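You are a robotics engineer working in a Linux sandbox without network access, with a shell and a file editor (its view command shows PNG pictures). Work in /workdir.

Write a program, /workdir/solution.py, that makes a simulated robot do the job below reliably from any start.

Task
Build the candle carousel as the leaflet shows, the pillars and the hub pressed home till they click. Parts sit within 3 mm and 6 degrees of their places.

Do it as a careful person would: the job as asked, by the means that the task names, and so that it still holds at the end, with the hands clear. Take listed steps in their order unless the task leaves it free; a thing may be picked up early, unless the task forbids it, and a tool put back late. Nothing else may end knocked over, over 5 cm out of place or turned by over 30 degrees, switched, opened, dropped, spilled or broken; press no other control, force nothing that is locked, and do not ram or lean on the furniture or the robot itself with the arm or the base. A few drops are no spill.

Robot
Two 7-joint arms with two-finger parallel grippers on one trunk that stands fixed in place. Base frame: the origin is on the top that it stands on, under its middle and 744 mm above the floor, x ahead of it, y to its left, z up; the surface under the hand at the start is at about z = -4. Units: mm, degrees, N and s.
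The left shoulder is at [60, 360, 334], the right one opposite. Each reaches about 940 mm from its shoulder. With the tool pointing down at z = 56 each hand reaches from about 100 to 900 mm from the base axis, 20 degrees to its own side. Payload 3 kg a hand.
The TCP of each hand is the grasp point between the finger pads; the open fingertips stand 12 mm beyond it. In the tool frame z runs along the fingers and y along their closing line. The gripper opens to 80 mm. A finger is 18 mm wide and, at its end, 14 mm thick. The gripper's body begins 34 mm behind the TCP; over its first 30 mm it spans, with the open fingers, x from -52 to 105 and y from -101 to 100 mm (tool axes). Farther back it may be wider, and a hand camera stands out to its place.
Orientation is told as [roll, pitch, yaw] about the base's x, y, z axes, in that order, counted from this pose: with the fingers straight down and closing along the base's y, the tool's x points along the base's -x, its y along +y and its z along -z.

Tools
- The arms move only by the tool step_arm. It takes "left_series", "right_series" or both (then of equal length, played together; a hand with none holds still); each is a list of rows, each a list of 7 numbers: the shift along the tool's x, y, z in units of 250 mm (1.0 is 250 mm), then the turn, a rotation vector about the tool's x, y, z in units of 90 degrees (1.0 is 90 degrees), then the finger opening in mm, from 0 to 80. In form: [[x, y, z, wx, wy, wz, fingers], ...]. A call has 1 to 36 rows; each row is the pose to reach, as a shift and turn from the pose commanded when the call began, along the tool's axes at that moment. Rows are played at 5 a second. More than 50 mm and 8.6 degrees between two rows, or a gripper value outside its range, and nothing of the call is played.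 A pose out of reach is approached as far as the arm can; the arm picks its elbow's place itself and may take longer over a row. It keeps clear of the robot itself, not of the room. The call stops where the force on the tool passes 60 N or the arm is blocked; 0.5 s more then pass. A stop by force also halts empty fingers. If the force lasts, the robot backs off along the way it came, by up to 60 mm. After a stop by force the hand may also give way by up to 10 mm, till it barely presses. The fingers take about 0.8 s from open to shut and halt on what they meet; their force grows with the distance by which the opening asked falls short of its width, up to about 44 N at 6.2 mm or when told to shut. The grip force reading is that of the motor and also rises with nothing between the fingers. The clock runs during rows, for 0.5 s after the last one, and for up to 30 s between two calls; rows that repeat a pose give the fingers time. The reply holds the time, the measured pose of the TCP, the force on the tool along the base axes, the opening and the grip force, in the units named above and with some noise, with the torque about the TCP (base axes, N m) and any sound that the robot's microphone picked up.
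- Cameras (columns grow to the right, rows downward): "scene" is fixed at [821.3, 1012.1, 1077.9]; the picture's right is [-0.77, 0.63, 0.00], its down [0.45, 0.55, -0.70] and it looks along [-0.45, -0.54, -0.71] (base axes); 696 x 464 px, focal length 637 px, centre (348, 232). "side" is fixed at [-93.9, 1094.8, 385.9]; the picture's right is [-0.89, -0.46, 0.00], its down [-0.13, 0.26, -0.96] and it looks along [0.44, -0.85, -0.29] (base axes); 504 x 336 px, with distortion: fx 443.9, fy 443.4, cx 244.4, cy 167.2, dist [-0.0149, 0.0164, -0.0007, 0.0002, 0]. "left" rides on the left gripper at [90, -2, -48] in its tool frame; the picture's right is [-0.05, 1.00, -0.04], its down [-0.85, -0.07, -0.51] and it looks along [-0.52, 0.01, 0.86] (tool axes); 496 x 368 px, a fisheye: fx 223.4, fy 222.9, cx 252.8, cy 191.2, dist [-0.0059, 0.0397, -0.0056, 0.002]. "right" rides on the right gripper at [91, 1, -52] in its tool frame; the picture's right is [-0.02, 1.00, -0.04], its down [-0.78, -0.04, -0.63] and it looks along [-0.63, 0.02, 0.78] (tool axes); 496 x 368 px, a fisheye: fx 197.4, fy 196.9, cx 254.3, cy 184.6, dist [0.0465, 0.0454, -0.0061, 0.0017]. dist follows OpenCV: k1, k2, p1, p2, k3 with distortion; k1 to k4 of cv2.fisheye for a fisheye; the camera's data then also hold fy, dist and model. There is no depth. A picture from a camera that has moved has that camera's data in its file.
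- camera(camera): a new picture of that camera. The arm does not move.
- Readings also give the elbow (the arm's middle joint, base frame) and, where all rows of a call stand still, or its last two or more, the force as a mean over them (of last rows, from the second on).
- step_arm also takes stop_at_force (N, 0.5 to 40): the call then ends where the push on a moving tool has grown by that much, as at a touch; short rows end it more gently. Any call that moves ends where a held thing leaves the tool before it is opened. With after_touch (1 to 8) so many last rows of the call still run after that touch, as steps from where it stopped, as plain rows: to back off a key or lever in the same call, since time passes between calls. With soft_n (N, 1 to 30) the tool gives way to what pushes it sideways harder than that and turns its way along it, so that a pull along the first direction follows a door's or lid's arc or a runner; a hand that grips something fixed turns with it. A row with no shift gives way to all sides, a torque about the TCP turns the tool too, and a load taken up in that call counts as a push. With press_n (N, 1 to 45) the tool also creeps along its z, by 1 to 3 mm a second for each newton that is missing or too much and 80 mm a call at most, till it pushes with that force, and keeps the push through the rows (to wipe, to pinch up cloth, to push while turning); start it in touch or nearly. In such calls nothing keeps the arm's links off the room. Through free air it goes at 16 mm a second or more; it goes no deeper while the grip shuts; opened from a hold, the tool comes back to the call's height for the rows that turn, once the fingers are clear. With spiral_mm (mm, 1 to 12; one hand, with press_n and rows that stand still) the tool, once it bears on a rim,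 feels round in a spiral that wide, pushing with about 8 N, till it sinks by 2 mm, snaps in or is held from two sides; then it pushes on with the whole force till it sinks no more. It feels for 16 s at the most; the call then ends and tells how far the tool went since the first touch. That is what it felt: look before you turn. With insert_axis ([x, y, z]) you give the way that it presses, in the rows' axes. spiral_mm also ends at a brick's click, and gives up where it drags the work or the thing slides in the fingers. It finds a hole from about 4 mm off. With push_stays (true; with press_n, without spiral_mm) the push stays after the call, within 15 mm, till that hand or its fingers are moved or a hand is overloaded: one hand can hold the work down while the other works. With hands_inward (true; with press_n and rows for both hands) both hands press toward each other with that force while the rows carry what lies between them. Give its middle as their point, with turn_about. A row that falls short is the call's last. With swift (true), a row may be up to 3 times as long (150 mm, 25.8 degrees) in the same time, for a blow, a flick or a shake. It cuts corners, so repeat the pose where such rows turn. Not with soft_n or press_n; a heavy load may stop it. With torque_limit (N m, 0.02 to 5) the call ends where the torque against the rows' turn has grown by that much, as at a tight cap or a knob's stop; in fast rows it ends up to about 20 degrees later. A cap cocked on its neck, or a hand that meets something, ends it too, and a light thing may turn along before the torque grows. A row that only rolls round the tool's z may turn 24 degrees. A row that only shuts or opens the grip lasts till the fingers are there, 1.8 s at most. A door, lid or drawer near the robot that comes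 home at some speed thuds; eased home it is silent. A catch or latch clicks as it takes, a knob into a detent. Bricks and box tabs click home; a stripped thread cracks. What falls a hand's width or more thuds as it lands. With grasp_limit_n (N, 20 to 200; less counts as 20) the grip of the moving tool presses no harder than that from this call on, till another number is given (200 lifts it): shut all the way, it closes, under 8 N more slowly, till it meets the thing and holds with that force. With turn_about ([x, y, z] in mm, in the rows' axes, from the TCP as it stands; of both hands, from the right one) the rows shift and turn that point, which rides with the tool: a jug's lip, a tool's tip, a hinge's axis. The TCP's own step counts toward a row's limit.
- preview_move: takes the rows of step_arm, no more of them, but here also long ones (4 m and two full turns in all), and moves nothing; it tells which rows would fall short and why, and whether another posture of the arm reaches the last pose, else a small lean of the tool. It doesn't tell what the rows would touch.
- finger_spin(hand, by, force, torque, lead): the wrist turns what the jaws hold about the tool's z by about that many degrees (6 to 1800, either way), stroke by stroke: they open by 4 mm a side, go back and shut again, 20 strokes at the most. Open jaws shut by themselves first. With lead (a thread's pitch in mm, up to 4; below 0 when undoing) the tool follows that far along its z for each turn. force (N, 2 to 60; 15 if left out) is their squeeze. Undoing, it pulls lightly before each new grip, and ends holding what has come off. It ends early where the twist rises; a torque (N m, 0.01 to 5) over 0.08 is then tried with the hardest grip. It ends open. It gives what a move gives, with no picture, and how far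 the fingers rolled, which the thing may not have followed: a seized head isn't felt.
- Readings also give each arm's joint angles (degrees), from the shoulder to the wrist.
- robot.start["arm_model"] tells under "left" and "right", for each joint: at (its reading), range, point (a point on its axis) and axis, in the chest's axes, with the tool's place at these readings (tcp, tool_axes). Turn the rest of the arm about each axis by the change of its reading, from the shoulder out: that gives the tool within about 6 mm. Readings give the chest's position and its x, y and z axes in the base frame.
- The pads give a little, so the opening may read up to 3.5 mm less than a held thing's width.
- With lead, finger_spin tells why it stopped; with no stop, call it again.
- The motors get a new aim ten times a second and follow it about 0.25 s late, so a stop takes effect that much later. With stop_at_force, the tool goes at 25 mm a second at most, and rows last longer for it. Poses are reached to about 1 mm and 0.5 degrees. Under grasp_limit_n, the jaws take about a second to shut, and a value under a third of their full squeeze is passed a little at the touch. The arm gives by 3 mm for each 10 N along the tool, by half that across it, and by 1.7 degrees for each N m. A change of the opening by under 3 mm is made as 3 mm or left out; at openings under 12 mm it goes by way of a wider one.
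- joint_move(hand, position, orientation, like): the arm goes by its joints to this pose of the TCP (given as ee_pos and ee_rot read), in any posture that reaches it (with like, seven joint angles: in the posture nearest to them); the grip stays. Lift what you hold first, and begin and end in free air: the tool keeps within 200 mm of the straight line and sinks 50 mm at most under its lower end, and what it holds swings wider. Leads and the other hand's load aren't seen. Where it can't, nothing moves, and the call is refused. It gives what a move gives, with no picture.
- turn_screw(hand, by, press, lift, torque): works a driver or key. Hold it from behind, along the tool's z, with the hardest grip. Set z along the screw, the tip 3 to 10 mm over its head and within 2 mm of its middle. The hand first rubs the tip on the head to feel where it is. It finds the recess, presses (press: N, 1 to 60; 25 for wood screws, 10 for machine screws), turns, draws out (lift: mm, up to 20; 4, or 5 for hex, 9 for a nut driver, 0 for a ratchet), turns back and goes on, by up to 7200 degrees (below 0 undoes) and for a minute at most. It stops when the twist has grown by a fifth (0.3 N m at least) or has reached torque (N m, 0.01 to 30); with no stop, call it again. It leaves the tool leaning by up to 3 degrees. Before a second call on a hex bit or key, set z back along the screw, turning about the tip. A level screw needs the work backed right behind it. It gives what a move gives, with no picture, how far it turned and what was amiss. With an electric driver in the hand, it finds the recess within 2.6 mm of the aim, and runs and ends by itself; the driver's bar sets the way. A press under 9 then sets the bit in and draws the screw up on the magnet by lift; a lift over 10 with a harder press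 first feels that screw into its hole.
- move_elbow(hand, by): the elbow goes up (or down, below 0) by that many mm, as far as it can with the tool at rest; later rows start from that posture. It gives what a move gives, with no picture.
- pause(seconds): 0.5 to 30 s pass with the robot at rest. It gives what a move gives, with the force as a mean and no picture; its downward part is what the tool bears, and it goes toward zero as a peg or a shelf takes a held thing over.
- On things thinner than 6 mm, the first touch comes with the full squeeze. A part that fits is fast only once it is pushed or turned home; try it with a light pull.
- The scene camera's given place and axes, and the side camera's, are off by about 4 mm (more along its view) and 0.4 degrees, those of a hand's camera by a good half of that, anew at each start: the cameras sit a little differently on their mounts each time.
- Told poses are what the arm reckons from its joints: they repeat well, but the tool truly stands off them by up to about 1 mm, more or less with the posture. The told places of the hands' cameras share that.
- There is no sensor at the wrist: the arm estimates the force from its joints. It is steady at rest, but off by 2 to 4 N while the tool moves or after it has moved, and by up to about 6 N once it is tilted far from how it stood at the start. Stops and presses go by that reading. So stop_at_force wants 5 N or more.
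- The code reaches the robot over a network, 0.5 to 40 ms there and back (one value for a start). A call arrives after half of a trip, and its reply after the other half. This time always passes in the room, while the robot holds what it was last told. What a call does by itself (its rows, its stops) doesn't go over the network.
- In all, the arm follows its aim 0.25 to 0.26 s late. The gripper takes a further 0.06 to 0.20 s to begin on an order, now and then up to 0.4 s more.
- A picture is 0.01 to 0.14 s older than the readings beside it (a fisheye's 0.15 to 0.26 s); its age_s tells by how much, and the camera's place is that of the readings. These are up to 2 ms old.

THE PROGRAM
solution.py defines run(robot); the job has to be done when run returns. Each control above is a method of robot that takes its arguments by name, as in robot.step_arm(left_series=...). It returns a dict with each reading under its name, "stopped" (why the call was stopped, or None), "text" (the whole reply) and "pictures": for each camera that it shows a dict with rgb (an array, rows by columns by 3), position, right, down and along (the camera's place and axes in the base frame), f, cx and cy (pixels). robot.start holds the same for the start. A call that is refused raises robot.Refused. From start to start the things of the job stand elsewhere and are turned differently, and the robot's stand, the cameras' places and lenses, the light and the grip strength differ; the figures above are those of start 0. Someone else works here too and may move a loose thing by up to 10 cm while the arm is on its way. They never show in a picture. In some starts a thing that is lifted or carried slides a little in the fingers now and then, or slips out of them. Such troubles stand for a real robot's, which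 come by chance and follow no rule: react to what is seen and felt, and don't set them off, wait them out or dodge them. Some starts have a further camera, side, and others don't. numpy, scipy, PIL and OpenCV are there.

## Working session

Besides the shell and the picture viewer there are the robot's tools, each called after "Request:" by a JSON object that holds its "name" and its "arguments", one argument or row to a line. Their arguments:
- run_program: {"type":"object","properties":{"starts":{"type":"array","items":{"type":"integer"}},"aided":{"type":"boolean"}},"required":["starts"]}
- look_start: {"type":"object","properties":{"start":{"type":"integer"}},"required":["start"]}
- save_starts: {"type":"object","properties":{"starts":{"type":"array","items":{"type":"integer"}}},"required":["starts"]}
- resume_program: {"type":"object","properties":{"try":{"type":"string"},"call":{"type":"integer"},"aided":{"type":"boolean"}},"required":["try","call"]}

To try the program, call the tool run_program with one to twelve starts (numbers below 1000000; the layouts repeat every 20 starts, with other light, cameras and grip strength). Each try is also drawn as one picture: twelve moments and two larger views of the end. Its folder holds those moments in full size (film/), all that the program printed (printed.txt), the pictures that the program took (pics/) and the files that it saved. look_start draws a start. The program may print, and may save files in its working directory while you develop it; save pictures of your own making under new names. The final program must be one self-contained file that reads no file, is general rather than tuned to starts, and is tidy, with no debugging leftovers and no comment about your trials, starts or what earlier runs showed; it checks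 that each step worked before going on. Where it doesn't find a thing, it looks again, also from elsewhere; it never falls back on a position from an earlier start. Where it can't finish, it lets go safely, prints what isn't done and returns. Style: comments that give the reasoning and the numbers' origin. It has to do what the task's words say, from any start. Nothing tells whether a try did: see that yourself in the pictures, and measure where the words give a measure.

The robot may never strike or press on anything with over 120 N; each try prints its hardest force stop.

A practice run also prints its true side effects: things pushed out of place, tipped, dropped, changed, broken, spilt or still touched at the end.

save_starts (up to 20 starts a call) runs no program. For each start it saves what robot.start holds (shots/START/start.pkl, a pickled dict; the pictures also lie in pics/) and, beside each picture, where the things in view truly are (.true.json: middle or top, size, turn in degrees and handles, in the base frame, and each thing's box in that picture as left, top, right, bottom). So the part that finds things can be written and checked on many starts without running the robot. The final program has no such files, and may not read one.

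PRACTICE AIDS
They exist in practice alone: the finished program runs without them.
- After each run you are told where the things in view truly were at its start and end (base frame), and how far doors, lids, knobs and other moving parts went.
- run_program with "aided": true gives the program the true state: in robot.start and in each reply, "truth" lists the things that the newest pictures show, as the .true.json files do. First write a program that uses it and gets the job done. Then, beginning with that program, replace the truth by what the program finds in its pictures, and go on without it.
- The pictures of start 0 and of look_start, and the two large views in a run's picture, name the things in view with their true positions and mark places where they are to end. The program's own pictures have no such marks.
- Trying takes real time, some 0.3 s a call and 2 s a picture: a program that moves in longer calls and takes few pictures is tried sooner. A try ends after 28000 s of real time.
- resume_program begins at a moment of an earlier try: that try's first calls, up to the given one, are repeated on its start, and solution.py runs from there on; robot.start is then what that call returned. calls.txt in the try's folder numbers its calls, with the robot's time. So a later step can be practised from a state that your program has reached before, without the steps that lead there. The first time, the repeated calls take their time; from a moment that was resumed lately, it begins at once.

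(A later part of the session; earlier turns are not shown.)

```bash
cd /workdir && cat src/k_build.py
```

```text
# ---------------------------------------------------------------------------
# Building
# ---------------------------------------------------------------------------
# The leaflet's steps, in its order. A place is (part, what it goes on, radius, angle, height, depth of the fit).
STEPS = [
    [("spindle", "base", 0, 0, 22, 24)],
    [("disc", "base", 0, 0, 51.3, 185.7)],
    [(kind, "disc", PEG_RING, angle, 6.3, 10.2) for kind, (_, angle) in SPOTS.items()],
    [("candle", "base", CANDLE_RING, angle, 22.8, 15.2) for angle in (30, 150, 270)],
    [("pillar", "base", PILLAR_RING, angle, 24, 16) for angle in (90, 210, 330)],
    [("crown", "base", 0, 0, 189.8, 46.6)],
    [("hub", "crown", 0, 0, 32.5, 14.5)],
    [("vane", "hub", VANE_RING, angle, 21, 18.2) for angle in range(0, 360, 60)],
]
CLICKING = ("pillar", "hub")
TIGHT = ("candle", *CLICKING)
HARDEST_PRESS = 50  # N; no fit needs more than 42, and the reading may be off by 6
CLICKS = {"click", "snap"}  # what the microphone may call it
ASIDE = {"disc": 110, "crown": 50, "hub": 50, "vane": 75}  # they hide their seats till they are moved this far
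# The fits have about 0.6 mm of play, and the pictures err most along the camera's view.
PROBES = [(0, 0), (1.3, 0), (-1.3, 0), (0, 1.3), (0, -1.3), (2.6, 0), (-2.6, 0)]
PATIENCE = 15  # setbacks with one part before the job is given up

Source = namedtuple("Source", "grip posture pose seat local")


class Builder:
    def __init__(self, robot):
        self.world = World()
        self.arms = left, right = [Arm(robot, name, self.world) for name in ("left", "right")]
        left.other, right.other = right, left
        self.lookout = Lookout(self.world, self.arms)
        self.seats, self.flaws = {}, []
        self.arm, self.source = left, None  # the arm at work, and where it took its part from
        self.tray_way_back = None

    def open_seats(self, step):
        """The seats of a step that are still empty."""
        scale = self.world.scale
        for kind, owner, radius, angle, height, depth in step:
            period = 120 if kind == "disc" else PERIODS.get(kind, 1)
            local = upright(polar(radius, angle, height) * scale, angle)
            self.seats.setdefault((kind, angle), Seat(kind, self.world.the(owner), local, depth * scale, period))
        seats = [self.seats[kind, angle] for kind, _, _, angle, _, _ in step]
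        return [seat for seat in seats if all(thing.seat is not seat for thing in self.world.things)]

    def build(self):
        setbacks = fumbles = 0  # since a seat was filled, and since a part was gripped
        while (seats := next(filter(None, map(self.open_seats, STEPS)), None)) or self.tray_way_back:
            try:
                if self.arm.has_slid:
                    self.sight_held(self.arm.look())
                self.lookout.find_lost(self.arm)
                if fumbles % 4 == 3:
                    self.put_back()
                    raise Changed("it was put down, as a fresh grip may do better")
                if not seats:
                    self.return_tray()
                elif not self.free_vanes(seats) and self.advance(seats) in seats:
                    setbacks = 0
            except Failed as failure:
                print(f"{seats[0].kind if seats else 'tray'}: {failure}")
                self.arm = self.arm.other if self.arm.other.held else self.arm
                setbacks, fumbles = setbacks + 1, fumbles + 1
                if setbacks > PATIENCE or isinstance(failure, Missing):
                    raise
            fumbles *= bool(self.arm.held)

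    def free_vanes(self, seats):
        """Slides the tray outward once all vanes left on it are too near the shoulder; tells whether it did."""
        arm, vanes = self.arms[1], [thing for thing in self.world.on_tray() if thing.kind == "vane"]
        if seats[0].kind != "vane" or self.arm.held or self.tray_way_back or not 0 < len(vanes) < COUNTS["vane"]:
            return False
        if max(norm((vane.pose[:3, 3] - arm.chain.shoulder)[:2]) for vane in vanes) > EASY_REACH:
            return False
        path = plan_tray_path(self.world, arm, vanes)
        if path:
            self.slide_tray(path, [path[0], self.world.the("tray").pose])
        return bool(path)

    def return_tray(self):
        self.slide_tray(self.tray_way_back, None)

    def slide_tray(self, path, way_back):
        """Drags the tray by its rack through these poses."""
        def level(T):
            return upright((*T[:2, 3], self.world.table), bearing(T[:3, 0]))

        def follow(T):
            for thing, place in places.items():
                thing.pose = level(T) @ place

        self.arm = arm = self.arms[1]
        tray = self.world.the("tray")
        stand = plan_tray_grip(self.world, arm, path)
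        arm.other.park()
        self.take_hold(stand, RACK_GRIP)
        grasp = inverse(level(tray.pose)) @ arm.pose
        places = {thing: inverse(level(tray.pose)) @ thing.pose for thing in [tray, *self.world.on_tray()]}
        try:
            # It weighs about 4 N, so a push of 15 N means that it has met something.
            if any(arm.feel(level(T) @ grasp, force=15) > 15 for T in path):
                way_back = way_back or path[-1:]
                raise Failed("the tray met something")
        finally:
            self.tray_way_back = way_back
            follow(arm.pose @ inverse(grasp))
            arm.grip(RACK_GRIP.opening)
            arm.move(shifted(arm.pose, 90 * UP))
        follow(self.sight(tray, [arm.look()]).pose)

    def plan(self, arms, things, seats):
        """The move that takes one of these like parts to a seat, or else to a socket to be gripped anew there."""
        world, kind = self.world, things[0].kind
        goals = [seat for seat in seats if seat.kind == kind]
        # The sockets are free till the pillars come.
        stages = [Seat(kind, world.the("base"), pose(polar(PILLAR_RING, angle, 39.5) * world.scale), 0, 60)
                  for angle in (90, 210, 330)]
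        if kind == "disc":
            if not (things[0].seat or (things[0].parent and self.source.grip is SIDE_GRIP)):
                return plan_move(world, arms, things, stages, GRIPS[kind])  # on the tray it lies too low for that grip
            if (move := plan_move(world, arms, things, goals, [SIDE_GRIP])).cost < 35:
                return move
            goals[0].period = 6  # it spins freely, so the turn that the leaflet shows is only the first choice
            return plan_move(world, arms, things, goals, [SIDE_GRIP])
        move = plan_move(world, arms, things, goals, GRIPS[kind])
        if kind in SPOTS and not things[0].staged and not (move.place and move.place.cost < 20):
            return plan_move(world, arms, things, stages, GRIPS[kind])
        return move

    def next_pick(self, seats):
        moves = []
        for kind in sorted({seat.kind for seat in seats}):
            things = [thing for thing in self.world.all(kind) if thing.seat not in self.seats.values()]
            fallen = [thing for thing in things if not thing.seat and self.world.is_fallen(kind, thing.pose)]
            if (move := self.plan(self.arms, things, seats)).pick:
                moves.append(move)
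            elif fallen and (move := plan_rescue(self.world, self.arms, fallen[0])).pick:
                return move
        if not moves:
            thing = (fallen or things)[0]
            thing.lost = thing.parent is None  # it may lie otherwise than was seen
            raise Failed("no hand can take it")
        # Of the figures, the one with the least room goes first, while the disc is still bare.
        return max(moves, key=lambda move: move.place.cost + move.cost - 3 * move.pick.cost)

    def next_for_held(self, seats):
        """Where the held part goes: to its seat or, if it is held by its foot, into the other hand."""
        arm, thing, move = self.arm, self.arm.held, NO_MOVE
        arm.other.park()
        if not any(self.source.grip is grip for grip in FOOT_GRIPS[thing.kind]):
            move = self.plan([arm], [thing], seats)
        else:
            meetings = meeting_poses(arm)
            while not move.pick and (view := arm.look_from(meetings)):
                self.sight_held(view)
                move = self.plan([arm.other], [thing], seats)
        if move is NO_MOVE:
            self.put_back()
            raise Changed("it was put down, as this grip leads nowhere")
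        return move

    def advance(self, seats):
        """Takes up the next part, or puts the held one in its seat; returns that part or that seat."""
        move = self.next_for_held(seats) if self.arm.held else self.next_pick(seats)
        stand = move.pick or move.place
        self.arm = stand.arm
        try:
            if not self.arm.other.held:
                self.arm.other.park()
            if move.pick:
                self.pick(stand, move.grip)
            else:
                self.place(stand)
        except Failed as failure:
            if not isinstance(failure, (Changed, Slipped)):
                self.world.failures.append(stand.tool)
                if move.pick and stand.subject.parent is None:
                    stand.subject.lost = True
            raise
        return stand.subject

    def sight(self, thing, views):
        """Corrects the pose of a thing, after that of what it is mounted on."""
        if thing.seat:
            self.sight(thing.parent, views)
        if thing.seat or thing.kind == "base":
            seen = self.world.sight_mounted(thing, views)
        else:
            seen = self.world.sight_loose(thing.kind, views, thing.pose, [thing])
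        if seen.agreement > (0.4 if thing.kind == "spindle" else 0.5):
            thing.pose = seen.pose
        elif seen.count > 100 or not (thing.seat or thing.kind == "base"):  # a held part may hide all of it
            if thing.seat and not thing.seat.depth:
                thing.attach(None)
            thing.lost = thing.parent is None
            raise Failed(f"the {thing.kind} does not show where it should be")
        return seen

    def sight_held(self, view, doubted=False):
        """Corrects the part's pose in the fingers."""
        arm, thing, taken = self.arm, self.arm.held, view.tool @ self.source.local
        views, others = [view], [*self.world.solids(), (view.hand, view.tool)]
        # Its errors are told at the TCP, with y along the closing line and z along the part.
        about = view.tool @ pose(axes=turn((0, bearing(self.source.local[[2, 0], 2]), 0)))
        spin = {"disc": 8, "crown": 8, "hub": 8, "vane": 4}.get(thing.kind, 0)  # a round neck rolls as the pads shut

        def fit(guess, doubt):
            return Sighting([(thing.shape, np.eye(4))], views, guess, doubt, others, about)

        def merit(rival):
            """The pictures and the opening must both agree, and a pose gains nothing by being half hidden."""
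            x, y, z = apply(inverse(view.tool) @ rival.pose, thing.shape.skin).T
            pinched = y[(np.abs(x) < 10) & (z > -9) & (z < 13)]
            misfit = not len(pinched) or not -2 < np.ptp(pinched) - arm.width < 6
            return 0.4 + (rival.agreement - 0.4) * min(1, (rival.count + 1) / (seen.count + 1)) - 0.2 * misfit

        def as_taken():
            """One view tells little along its own line, and the part's height was well known when it was taken."""
            sags = (0, -3, 3, -6, 6) if thing.kind == "vane" else (0,)  # under the weight of its blade
            return likeliest(fit(nudged(taken, vec(0, 0, 0, 0, sag, rolled), about), (1, 0.7, 0.4, 0.7, 1.5, spin))
                             for sag in sags for rolled in ((0, -12, 12) if thing.kind in THREADED else (0,)))

        def as_slid():
            """It may have slid down or turned, but only between the flat pads."""
            down = view.tool[:3, :3] @ unit(-view.tool[2, :3] * (1, 0, 1))
            hunted = (hunt(thing.shape, views, shifted(taken, down * slide), (2.5, 0, 3, 0, 5, spin), about, others)
                      for slide in range(0, 37, 6))
            return max((fit(T, (2, 0.7, 2, 0.7, 3, spin)) for T in (taken, *hunted)), key=merit)

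        seen, doubted = as_taken(), doubted or arm.has_slid
        if not doubted and (merit(seen) < 0.85 or norm((seen.pose - taken)[:3, 3]) > 2):
            doubted = merit(seen) < 0.6 or merit(as_slid()) > merit(seen) + 0.06
        if doubted:
            views += arm.other.look_across(thing.middle)
            seen = as_taken()
            if merit(slid := as_slid()) > merit(seen) + 0.08 / len(views) * (not arm.has_slid):
                seen, self.source = slid, self.source._replace(local=inverse(view.tool) @ slid.pose)
        arm.known_width = arm.width
        if seen.agreement < (0.4 if thing.kind == "spindle" else 0.5):
            raise Failed(f"the {thing.kind} does not show in the fingers as it was taken")
        thing.local, view.load[0] = inverse(view.tool) @ seen.pose, (thing.shape, seen.pose)
        return seen

    def take_hold(self, stand, grip):
        """Comes down on a thing, with a look from above, and shuts the fingers on it; returns the last view."""
        arm, thing = stand.arm, stand.subject
        arm.grip(grip.opening)
        arm.travel(stand.posture)
        views = [self.lookout.watch(arm)] + ([arm.other.look()] if arm.other.held else [])
        self.sight(thing, views)
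        goal, above = stand.corrected(), arm.pose
        arm.move(shifted(goal, 0.7 * (above - stand.tool)[:3, 3]))
        try:
            free, lying = arm.force, lean_of(thing.pose) > 45
            short, push = arm.feel(goal), (arm.force - free)[2]
            if short > (max(stand.depth - 3, 5) if lying else 2):  # from a tray's rim the tips may still reach it
                raise Failed("the fingers touched something on their way down")
            if grounded := lying and (short > 1.2 or push > 4):  # they would drag the tray as they shut
                arm.move(shifted(arm.pose, UP * (1.5 + 0.3 * max(push, 0))))
            views.append(arm.look())
            self.sight(thing, views)
            goal = stand.corrected()
            if lying:
                goal[2, 3] = max(goal[2, 3], arm.pose[2, 3] - (not grounded))
            arm.settle(goal)
            arm.grip(0, grasp_limit_n=20 if thing.kind in SPOTS else 200)  # a hard grip squeezes a taper out
            # Under the full squeeze the pads give by up to 3.5 mm.
            if not -5 < arm.width - grip.width * self.world.scale < 2 or arm.width < 2:
                raise Failed(f"the fingers shut to {arm.width:.1f} mm")
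        except Failed:
            arm.grip(grip.opening)
            arm.move(above)
            raise
        return views[-1]

    def pick(self, stand, grip):
        arm, giver, thing = stand.arm, stand.arm.other, stand.subject
        before = self.take_hold(stand, grip)
        self.source = Source(grip, stand.posture, thing.pose, thing.seat, inverse(arm.pose) @ thing.pose)
        handed, way_out = giver.held, thing.pose[:3, 2] if lean_of(thing.pose) < 7 else UP
        thing.attach(arm)
        arm.known_width = arm.width
        if handed:
            self.source = self.source._replace(posture=None, pose=pose(thing.pose[:3, 3]))
            giver.grip(giver.width + 10)
            giver.move(giver.pose @ pose((0, 0, -HAND_GAP)), 80)
        elif thing.kind in RACKED:
            arm.move(shifted(arm.pose, way_out * 30), 25)
            if way_out is not UP and self.world.rack_has_risen(thing, self.source.pose, before, arm.look()):
                self.put_back()
                raise Failed("it jammed in its hole")
        else:
            arm.move(shifted(arm.pose, way_out * 8), 50)

    def put_back(self):
        """Sets the held part down: where it stood or, if it had fallen, where there is more room."""
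        arm, thing, source = self.arm, self.arm.held, self.source
        fallen = not source.seat and self.world.is_fallen(thing.kind, source.pose)
        rest = fallen and plan_rest(self.world, arm, source.pose).place
        if not rest and source.posture is None:
            raise Failed("there is no room to put it down")
        arm.other.park()
        if rest or norm((thing.pose - source.pose)[:2, 3]) > 10:
            arm.travel((rest or source).posture)
        above = arm.pose
        if thing.kind in RACKED and not fallen:
            self.enter(arm, shifted(source.pose, UP * 27), shifted(source.pose, -UP))
        else:
            goal = rest.tool if rest else source.pose @ inverse(thing.local)
            arm.settle(shifted(goal, 12 * UP))
            arm.feel(shifted(goal, -2 * UP), 15)
        thing.attach(source.seat and source.seat.owner, source.seat)
        if not fallen:
            thing.pose = source.pose
        arm.grip(arm.width + 16)
        arm.move(above)
        thing.lost = fallen  # it may roll

    @staticmethod
    def enter(arm, outside, inside):
        """Lowers the held part from one pose toward another; where it meets a rim, it tries a little aside."""
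        thing = arm.held
        for ahead, aside in PROBES:
            probe = turn(UP * (bearing(arm.pose[:3, 1]) - 90)) @ (ahead, aside, 0)
            arm.settle(shifted(outside, probe), thing.local)
            arm.feel(shifted(inside, probe) @ inverse(thing.local), 12)
            if (outside - thing.pose)[2, 3] > min(7, (outside - inside)[2, 3] - 4):
                return
        arm.move(shifted(arm.pose, 15 * UP), 50)
        raise Failed("it found no way in")

    def place(self, stand):
        arm, seat, thing = stand.arm, stand.subject, stand.arm.held
        spun = stand.grasp @ thing.local  # the part's turn in its seat
        threaded = thing.kind in THREADED and seat.depth > 0
        spindle = self.world.the("spindle")

        def over(height, share=0):
            """The part's pose over its seat; by share it follows the lean of the spindle's tip."""
            tip = apply(spindle.pose, UP * spindle.shape.skin[:, 2].max())
            return shifted(seat.pose @ pose(UP * height) @ spun, share * (tip - seat.pose[:3, 3]) * (1, 1, 0))

        try:
            arm.travel(stand.posture)
            views = [self.lookout.watch(arm)]
            self.sight_held(views[0])
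            if thing.kind in ("disc", "hub"):  # they spin freely, so the hand keeps its turn however they have rolled
                spun = upright((0, 0, 0), bearing((stand.grasp @ thing.local)[:3, 0]))
            if thing.kind in ASIDE and seat.depth:
                views += arm.look_past(ASIDE[thing.kind])
            self.sight(seat.owner, views)
            if threaded:
                self.sight(spindle, views)
            stand.confirm(over(0) @ inverse(thing.local))
            arm.settle(over(seat.depth + 8, threaded), thing.local)
            views.append(arm.look())
            self.sight_held(views[-1])
            if not threaded:
                self.sight(seat.owner, views)
            self.insert(seat, over, threaded)
        except Slipped as failure:
            if norm((thing.pose - seat.pose)[:2, 3]) > 10:
                raise
            print(failure)  # from so near it may well have dropped into its seat
        unpressed, thing.lost = thing.lost and thing.kind in TIGHT, False
        thing.staged = not seat.depth
        thing.attach(seat.owner, seat)
        thing.pose = over(0) @ pose(axes=turn((0, 2 * (thing.kind == "vane"), 0)))  # a vane droops in its hole
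        arm.grip(arm.width + (9 if thing.kind in ("vane", *SPOTS) else 16))
        for goal in [shifted(arm.pose, shift) for shift in stand.retreat]:
            arm.move(goal)
        views = [arm.look()]
        self.check(thing, views, unpressed)
        if thing.kind in ("spindle", "disc", *SPOTS) and seat.depth:  # its lean follows the load
            self.sight(spindle, views)

    def insert(self, seat, over, threaded):
        """Takes the held part from just over its seat all the way in, or back up."""
        arm, thing = self.arm, self.arm.held
        above, arm.heard = arm.pose, set()
        if threaded and thing.kind != "hub":
            self.enter(arm, over(seat.depth + 2.5, 1), over(seat.depth - 22, 1))
            # Once the tip is through, the part stands the spindle upright.
            for height, speed in ((seat.depth - 24, 12), (15, 25)):
                if arm.feel(over(height) @ inverse(thing.local), speed) > 3:
                    arm.move(above, 50)
                    raise Failed("it caught on the spindle")
            self.enter(arm, over(14), over(-1.5))
        else:
            self.enter(arm, over(seat.depth + 2.5, threaded), over(-1.5))
        if seat.height_of(thing) < seat.depth - 3 and (thing.kind in TIGHT or seat.height_of(thing) > 1.5):
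            self.press(arm, seat)
        if arm.heard & CLICKS or thing.kind == "spindle":  # once in its bearing, that sinks by its own weight
            return
        if seat.height_of(thing) > 2.5:  # it is wedged, or it is home and has slid in the fingers
            self.sight_held(arm.look(), doubted=True)
            self.rock(seat, over)
        if (short := seat.height_of(thing)) > 2.5:
            arm.move(above, 50)
            raise Failed(f"it stopped {short:.1f} mm above its place")
        if thing.kind in CLICKING and not arm.heard & CLICKS:
            self.flaws.append(f"a {thing.kind} was pressed with {HARDEST_PRESS} N, but no click was heard")

    def rock(self, seat, over):
        """Leans a wedged part to each side in turn and pushes on; pulled out, it would lift what it sticks in."""
        arm, thing = self.arm, self.arm.held
        for lean in [(0, 0)] if thing.kind in TIGHT else [(0, 0), (0, 2.5), (0, -2.5), (2, 0), (-2, 0), (0, 0)]:
            height = seat.height_of(thing)
            if not 2 < height < min(seat.depth - 3, 20) or arm.heard & CLICKS:
                return
            leaning = over(height + 1) @ pose(axes=turn((*lean, 0))) @ inverse(thing.local)
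            arm.line(leaning, 12)
            arm.feel(shifted(leaning, -UP * (height + 2.5)), 12)
            if thing.kind in TIGHT or seat.height_of(thing) > 1.5:
                self.press(arm, seat)

    def sits_right(self, thing, views, least):
        """Whether the views show a mounted part within the task's 3 mm and 6 degrees, and that sighting."""
        self.sight(thing.parent, views)
        seen = self.world.sight_mounted(thing, views)
        off = inverse(thing.seat.pose) @ seen.pose
        return seen.agreement > least and norm(off[:3, 3]) < 3 and lean_of(off) < 6, seen

    def check(self, thing, views, unpressed):
        """A part that isn't fast in its seat, not even as seen from other sides, is to be taken up again."""
        right, seen = self.sits_right(thing, views, 0.65)
        if not right:
            right, seen = self.sits_right(thing, views + self.arm.look_around(thing.middle, 170), 0.45)
        shows = seen.agreement > 0.45
        if not unpressed and (right or (shows and not thing.seat.depth)):
            return
        if not unpressed and (thing.kind in CLICKING or (shows and thing.kind in THREADED)):
            self.flaws.append(f"a {thing.kind} does not show right in its place")  # pulling at it would lift the rest
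        elif shows:
            owner = thing.seat.owner
            thing.pose, thing.seat = seen.pose, Seat(thing.kind, owner, inverse(owner.pose) @ seen.pose, 0, 360)
            raise Failed("it does not sit right")
        else:
            thing.attach(None)
            thing.lost = True
            raise Failed("it has not stayed in its place")

    def press(self, arm, seat):
        """Presses the held part home. The arm gives way, so that a step of 3 mm adds only some 7 N."""
        thing, start, rest, aim = arm.held, arm.pose, arm.force, arm.pose
        most = HARDEST_PRESS if thing.kind in TIGHT else 14
        for _ in range(16):
            # Each step also undoes the arm's giving way sideways, which would tilt the part.
            before, goal = arm.pose, pose((*start[:2, 3], arm.pose[2, 3] - 3), start[:3, :3])
            if arm.heard & CLICKS:
                break
            if arm.line(goal)["stopped"]:
                return  # the robot has backed off by itself
            aim, force = aim @ inverse(before) @ goal, norm(arm.force - rest)
            # On its floor it stops the hand, or from some 20 N on it slides in the fingers.
            on_its_floor = seat.height_of(thing) < (0.7 if force > 16 and (before - arm.pose)[2, 3] < 0.4 else -3)
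            if force > most or (on_its_floor and thing.kind not in CLICKING):
                break
        arm.line(arm.pose @ inverse(aim) @ arm.pose)  # the aim comes back to where the tool is

    def let_go(self):
        """Opens the hand only once its part bears on something: its old place, or else whatever is below."""
        try:
            self.put_back()
        except Failed:
            if self.arm.held:
                drop = self.arm.held.skin[:, 2].min() - self.world.table
                self.arm.feel(shifted(self.arm.pose, -UP * drop))
                self.arm.held.attach(None)
                self.arm.grip(self.arm.width + 16)

    def park(self):
        self.arm.park()
        self.arm.other.park()

    def finish(self):
        """Leaves the hands empty and clear, and tells what isn't done."""
        for step, due in ((self.let_go, self.arm.held), (self.return_tray, self.tray_way_back), (self.park, True)):
            try:
                if due:
                    step()
            except Failed as failure:
                self.flaws.append(str(failure))
        done = [key for key, seat in self.seats.items() if any(thing.seat is seat for thing in self.world.things)]
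        left = [kind for step in STEPS for kind, _, _, angle, _, _ in step if (kind, angle) not in done]
        if any(hub.seat and lean_of(hub.pose) > 3.5 for hub in self.world.all("hub")):  # the crown holds it to 1 degree
            self.flaws.append("the spindle leans, as if it had left its bearing")
        if left:
            self.flaws.append("not mounted: " + ", ".join(left))
        print("Not done: " + "; ".join(self.flaws) if self.flaws else "The carousel is built.")


def run(robot):
    builder = Builder(robot)
    try:
        builder.lookout.survey()
        builder.build()
    except Failed as failure:
        builder.flaws.append(str(failure))
    builder.finish()
```

```bash
cd /workdir && cat src/j_survey.py && cat dev/hooks.py && cat dev/build.py
```

```text
# ---------------------------------------------------------------------------
# Keeping the picture of the table true: the first survey, and the search for what has moved
# ---------------------------------------------------------------------------
class Lookout:
    def __init__(self, world, arms):
        self.world, self.arms = world, arms

    def sweep(self, arm, x=350, height=365):
        """Views of this arm's half of the table; tilted by 30 degrees, its camera looks straight down."""
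        arm.other.park()
        views = [arm.look_from(arm.viewpoint(vec(x + ahead, y * arm.side, height + up), 0, tilt)
                               for up in (0, 60, 160) for ahead, tilt in ((0, 30), (50, 30), (0, 15)))
                 for y in (540, 370, 200, 30)]
        return [view for view in views if view]

    def survey(self):
        """Finds every thing, the table's height, the parts' scale and the cameras' true places."""
        world, views = self.world, []
        # The arm that stands farther out has the freer way.
        for arm in sorted(self.arms, key=lambda arm: -arm.side * arm.pose[1, 3]):
            arm.park()
        for arm in self.arms:
            own = self.sweep(arm)
            arm.camera.gains = np.median([white_balance(view.rgb) for view in own], axis=0)
            for view in own:
                view.balance()
            find_pads(arm.camera, own)
            views += own
        for x, least in ((250, 0.68), (480, 0.64), (None, 0.6)):  # doubtful finds wait for more views
            if (world.all("base") or self.find_base(views)) and world.add_missing(views, least=least):
                break
            if x:
                views += [view for arm in self.arms[::-1] for view in self.sweep(arm, x)]
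        for kind, count in COUNTS.items():  # what is still missing may have fallen over, or moved between the views
            for _ in range(count - len(world.all(kind))):
                if kind in FLAT:
                    raise Missing(f"the {kind} was not found")
                world.things.append(Thing(kind, world.shapes[kind], world.the("base").pose, lost=True))
        self.find_lost(self.arms[0])
        world.surveyed, world.right_edge = True, world.the("tray").skin[:, 1].min() - 200
        for arm, size_doubt in zip(self.arms[::-1], (0.02, 0.001)):
            self.calibrate_camera(arm, size_doubt)
        for thing in world.things:
            seen = world.sight_loose(thing.kind, views, thing.pose, [thing])
            if thing.kind != "base" and seen.agreement > SEEN:
                thing.pose = seen.pose

    def find_base(self, views):
        """The sizes vary by some percent, so several are tried."""
        world = self.world
        for scale in (0.96, 0.93, 0.99, 0.90, 1.02):
            world.resize(scale)
            if world.add_missing(views, ["base"]):
                base = world.the("base")
                for arm in self.arms:
                    own = nearest([view for view in views if view.camera is arm.camera], base.middle)
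                    self.adopt(*calibrate(arm.camera, own, base.shape, base.pose, 0.03))
                return True
        return False

    def adopt(self, base_pose, size):
        self.world.the("base").pose = base_pose
        self.world.table = base_pose[2, 3]
        self.world.resize(self.world.scale * size)

    def calibrate_camera(self, arm, size_doubt):
        """Close views of the bare base, from both sides and with the fingers at several openings."""
        world, base = self.world, self.world.the("base")
        arm.other.park()
        for _ in range(3):
            heading, views = bearing(base.middle - arm.chain.shoulder), []
            for yaw, tilt, height, opening in ((-90, 0, 104, 80), (0, 40, 134, 50), (0, 0, 84, 20), (90, 0, 104, 80)):
                arm.grip(opening)
                view = arm.look_from(pose(base.pose[:3, 3] + polar(15, heading + yaw + swing, height + up),
                                          tool_axes(heading + yaw + swing, tilt + more))
                                     for up in (0, 40, 90, 160) for more in (0, 20, -20) for swing in (0, 25, -25))
                if view and self.follow_moves(arm, view):
                    break
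                views += [view] if view else []
            else:
                for _ in range(2):
                    self.adopt(*calibrate(arm.camera, views, base.shape, base.pose, size_doubt, world.solids([base])))
                return
        raise Failed("the base does not stay in its place")

    def follow_moves(self, arm, view):
        """Finds again whatever the view shows to have left its place; tells whether the arm went to look."""
        gone = [thing for thing in self.world.things if self.world.is_gone(thing, view)]
        for thing in gone:
            print(f"the {thing.kind} is not where it was")
            thing.lost = True
        if gone:
            self.find_lost(arm)
        return bool(gone)

    def watch(self, arm):
        """A view in which all things are where they were."""
        view = arm.look()
        if self.follow_moves(arm, view):
            raise Changed("something was moved")
        return view

    def find_lost(self, arm):
        """Seeks each lost thing under its last place, from more and more sides, and then all over the table."""
        for thing in [thing for thing in self.world.things if thing.lost]:
            views, last = [], vec(*thing.middle[:2], self.world.table + 20)
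            arm.other.park()
            for sides, span, least in (((-50, 50), 150, 0.72), ((0, 100), 250, 0.68)):
                views += arm.look_around(last, sides=sides)
                if views and self.locate(thing, views, last, span, least):
                    break
            else:
                for x, least in ((350, 0.65), (230, 0.6), (480, SEEN)):
                    views += self.sweep(arm.other, x) + self.sweep(arm, x)
                    if self.locate(thing, views, *TABLE, least):
                        break
                else:
                    raise Missing(f"the {thing.kind} was not found")

    def locate(self, thing, views, centre, span, least):
        """Tells whether the views show the lost thing, standing or fallen, with at least this agreement."""
        world = self.world
        guesses = [thing.pose]
        if thing.kind in ("pillar", "candle"):  # their holes let them lean by up to some 12 degrees
            guesses.append(hunt(thing.shape, views[:4], thing.pose, (2, 2, 1, 8, 8, 0), thing.pose @ pose(12 * UP)))
        seen = likeliest([*(world.sight_loose(thing.kind, views, T) for T in guesses),
                          *world.search(thing.kind, views, centre, span)])
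        if thing.kind not in FLAT and seen.agreement < 0.8:
            seen = likeliest([seen, *world.search(thing.kind, views, centre, span, fallen=True)])
        if seen.agreement > least:
            T = seen.pose
            if thing.kind == "base":  # of the turns that look alike, the nearest keeps the mounted parts right
                T = T @ upright((0, 0, 0), -120 * round((bearing(T[:3, 0]) - bearing(thing.pose[:3, 0])) / 120))
                T[2, 3] = world.table
            thing.doubts += norm(T[:3, 3] - thing.pose[:3, 3]) < 5
            thing.pose, thing.lost = T, False
        return not thing.lost


# ======================= DEV HOOKS =======================
import pickle, sys, time, traceback, base64, zlib, io, os, builtins
np.set_printoptions(suppress=True, precision=2, linewidth=200)
class Rec:
    def __init__(s, robot, n0=0):
        s.r=robot; s.start=robot.start; s.Refused=robot.Refused; s.log=[('start',None,robot.start)]; s.n=n0; s.clock=0; s.truth=robot.start.get('truth')
    def __getattr__(s, name):
        def f(**k):
            s.n+=1
            try: o=getattr(s.r,name)(**k)
            except s.Refused as e: s.log.append((name,k,str(e))); raise
            if name!='camera': o={a:b for a,b in o.items() if a not in('pictures','truth')}
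            else: s.truth=o.get('truth'); o['pictures'][k['camera']]['n']=s.n
            s.clock=o.get('clock',s.clock); s.log.append((name,k,o))
            extra=[l for l in o['text'].split('\n') if l.startswith('heard')]
            if o.get('stopped') or extra: D('>>',name,o.get('stopped'),extra)
            return o
        return f
REC=None; SNAPS={}; SIGHTS=[]
def D(*a): builtins.print(f'[{REC.n} {REC.clock:.0f}s]',*a)
def print(*a): D('!!',*a)
def P(T): return f'{T[:3,3].round(1)} lean {lean_of(T):.1f} yaw {bearing(T[:3,0]):.1f}'
def wrapm(cls,name):
    def deco(f):
        old=getattr(cls,name); setattr(cls,name,lambda s,*a,**k:f(old,s,*a,**k))
    return deco
TN={'carousel base':'base','spindle':'spindle','carousel disc':'disc','fir tree':'tree','toadstool':'toadstool','wooden bell':'bell','three-armed crown':'crown','vane':'vane','small red candle':'candle'}
def TR(thing):
    c=[t for t in REC.truth or [] if TN.get(t['name'])==thing.kind]
    if not c: return ''
    t=min(c,key=lambda t:norm(vec(*t['centre'])-thing.middle)); return f"| true mid-mine {(vec(*t['centre'])-thing.middle).round(1)} foot {t['foot_top_z'][0]} tilt {t['tilt']} yaw {t['yaw']}"
@wrapm(View,'__init__')
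def _(old,s,camera,picture,opening): old(s,camera,picture,opening); s.n=picture.get('n')
@wrapm(Sighting,'__init__')
def _(old,s,members,views,guess,*a,**k):
    old(s,members,views,guess,*a,**k); s.views=views; Sighting.last=s
def keep(tag,S):
    if os.environ.get('REPLAY'): SIGHTS.append((REC.n,tag,S))
@wrapm(Builder,'sight')
def _(old,s,thing,views,*a,**k):
    T=thing.pose; S=None
    try: S=old(s,thing,views,*a,**k); return S
    finally:
        S=S or Sighting.last; keep(thing.kind,S)
        D('  sight',thing.kind,f'agr {S.agreement:.2f} n {S.count} d',(S.pose-T)[:3,3].round(1),'rot',turn_of(S.pose[:3,:3]@T[:3,:3].T).round(1),('in seat '+P(inverse(thing.seat.pose)@S.pose)) if thing.seat else '',TR(thing))
@wrapm(Builder,'sits_right')
def _(old,s,thing,views,*a,**k):
    ok,S=old(s,thing,views,*a,**k); keep(thing.kind,S)
    D('  check' if ok else '!! check',thing.kind,f'agr {S.agreement:.2f} n {S.count}','in seat '+P(inverse(thing.seat.pose)@S.pose),TR(thing)); return ok,S
@wrapm(Builder,'sight_held')
def _(old,s,view,*a,**k):
    arm=s.arm; th=arm.held; T=th.local; S=None
    try: S=old(s,view,*a,**k); return S
    finally:
        S=S or Sighting.last; keep('held '+th.kind,S); L=inverse(view.tool)@S.pose; M=L@inverse(T)
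        D('  held' if len(S.views)<2 else '!! side',th.kind,f'agr {S.agreement:.2f} n {S.count} tcp',M[:3,3].round(1),'rot',turn_of(M[:3,:3]).round(1),'foot',(L-T)[:3,3].round(1),'w',arm.width,TR(th))
@wrapm(Arm,'feel')
def _(old,s,goal,*a,**k):
    F=s.force; r=old(s,goal,*a,**k); D('  feel','miss',(s.pose-goal)[:3,3].round(1),'dF',(s.force-F).round(1)); return r
for nm in ('pick','place'):
    @wrapm(Builder,nm)
    def _(old,s,stand,*grip,nm=nm):
        a=stand.arm; D(nm.upper(),(a.held or stand.subject).kind,a.name,stand.tool[:3,3].round(),f'yaw {wrap(bearing(stand.tool[:3,1])-90):.0f} tilt {np.degrees(np.arcsin(stand.tool[2,0])):.0f} cost {stand.cost:.1f} q',stand.posture.round(),f'cpu {time.process_time():.0f}')
        r=old(s,stand,*grip)
        if nm=='pick': D('  width',a.width,'exp',round(grip[0].width*s.world.scale,1))
        return r
@wrapm(Builder,'press')
def _(old,s,arm,*a):
    z=arm.pose[2,3]; n=len(REC.log); T=arm.pose
    try: return old(s,arm,*a)
    finally: D('  press',[(round(float(o[arm.name+'_ee_pos'][2]-z),1),round(o[arm.name+'_wrist_force'][2])) for _,_,o in REC.log[n-1:] if arm.name+'_ee_pos' in o],(arm.pose-T)[:3,3].round(1),arm.force)
@wrapm(Lookout,'adopt')
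def _(old,s,T,size):
    old(s,T,size); D('  adopt',P(T),'scale',round(s.world.scale,4),[(inverse(a.camera.told)@a.camera.mount)[:3,3].round(1) for a in s.arms],TR(s.world.the('base')))
@wrapm(World,'search')
def _(old,s,kind,*a,**k):
    t=time.process_time(); r=old(s,kind,*a,**k); D('  search',kind,k,[(P(S.pose),round(float(S.agreement),2)) if s.surveyed else S.pose[:3,3].round().tolist() for S in r],f'{time.process_time()-t:.1f}s'); return r
@wrapm(World,'rack_has_risen')
def _(old,s,thing,*a):
    r=old(s,thing,*a); D('  rack',thing.kind,np.round(getattr(s,'ratio',0),2)); return r
class Pk(pickle.Pickler):
    def persistent_id(s,o):
        if isinstance(o,Rec): return 'REC'
        if isinstance(o,type) and globals().get(o.__name__) is o and o.__module__==Thing.__module__: return o.__name__
class Un(pickle.Unpickler):
    def persistent_load(s,k):
        if k=='Source': Source.__new__.__defaults__=(None,)
        if k=='Grip': return type('G5',(Grip,),{'__new__':lambda c,*a:Grip(*a[:5])})
        return globals()[k]
def snap(b):
    for a in b.arms: a._hands.clear()
    f=io.BytesIO(); Pk(f).dump(b); return zlib.compress(f.getvalue())
class Stop(BaseException): pass
@wrapm(Builder,'slide_tray')
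def _(old,s,path,back):
    SNAPS[REC.n]=snap(s); D('SLIDE',P(s.world.the('tray').pose),[(T-s.world.the('tray').pose)[:2,3].round() for T in path]); return old(s,path,back)
@wrapm(Builder,'free_vanes')
def _(old,s,seats):
    SNAPS[REC.n]=snap(s)
    if seats[0].kind==STOP_AT: raise Stop()
    return old(s,seats)
@wrapm(Builder,'__init__')
def _(old,s,robot):
    global BUILDER
    BUILDER=s
    if not RESUME: return old(s,robot)
    s.__dict__=Un(io.BytesIO(zlib.decompress(base64.b64decode(RESUME[1])))).load().__dict__; Lookout.survey=lambda s:None
    upgrade(s)
def upgrade(s):
    w=s.world
    for o,d in [(s,dict(tray_way_back=None)),(w,dict(failures=[]))]+[(a,dict(known_width=a.width,barred=np.zeros((0,4)))) for a in s.arms]+[(t.shape,dict(scale=1)) for t in w.things]:
        for k,v in d.items(): o.__dict__.setdefault(k,v)
    w.resize(w.scale)
    if s.source:
        for g in [SIDE_GRIP,*sum(FOOT_GRIPS.values(),[])]:
            if repr(g)==repr(s.source.grip): s.source=s.source._replace(grip=g)
    if not w.all('tray'):
        v=min((t for t in w.all('vane') if t.parent is None),key=lambda t:t.pose[0,3]); yaw=bearing(v.pose[:3,0])+90
        w.things.append(Thing('tray',w.shapes['tray'],upright(vec(*v.pose[:2,3],w.table)+polar(125*w.scale,yaw),yaw)))
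    w.__dict__.setdefault('right_edge',w.the('tray').skin[:,1].min()-200)
real_run=run
def run(robot):
    global REC
    REC=Rec(robot,RESUME[0] if RESUME else 0)
    try: real_run(REC); D('RETURNED')
    except Stop: D('STOPPED')
    except Exception: builtins.print(traceback.format_exc()[-1200:])
    if not os.environ.get('REPLAY'):
        pickle.dump(REC.log,open('log.pkl','wb')); pickle.dump(SNAPS,open('snaps.pkl','wb')); builtins.print(' '*3000)
"build.py [final] [stop=kind] [resume=run:call]"
import sys,glob,pickle,base64
o=dict(a.split('=') if '=' in a else (a,1) for a in sys.argv[1:])
src='\n\n\n'.join(open(f).read().strip('\n') for f in sorted(glob.glob('/workdir/src/*.py')))+'\n'
if 'final' not in o:
    R=None
    if 'resume' in o:
        r,n=o['resume'].split(':'); R=(int(n),base64.b64encode(pickle.load(open(f'/workdir/runs/{r}/snaps.pkl','rb'))[int(n)]).decode())
    src+=open('/workdir/dev/hooks.py').read()+f"STOP_AT={o.get('stop')!r}\nRESUME={R!r}\n"
    if 'extra' in o: src+=open(o['extra']).read()
compile(src,'s','exec'); open(o.get('out','/workdir/solution.py'),'w').write(src); print(len(src.split('\n')),'lines')
```

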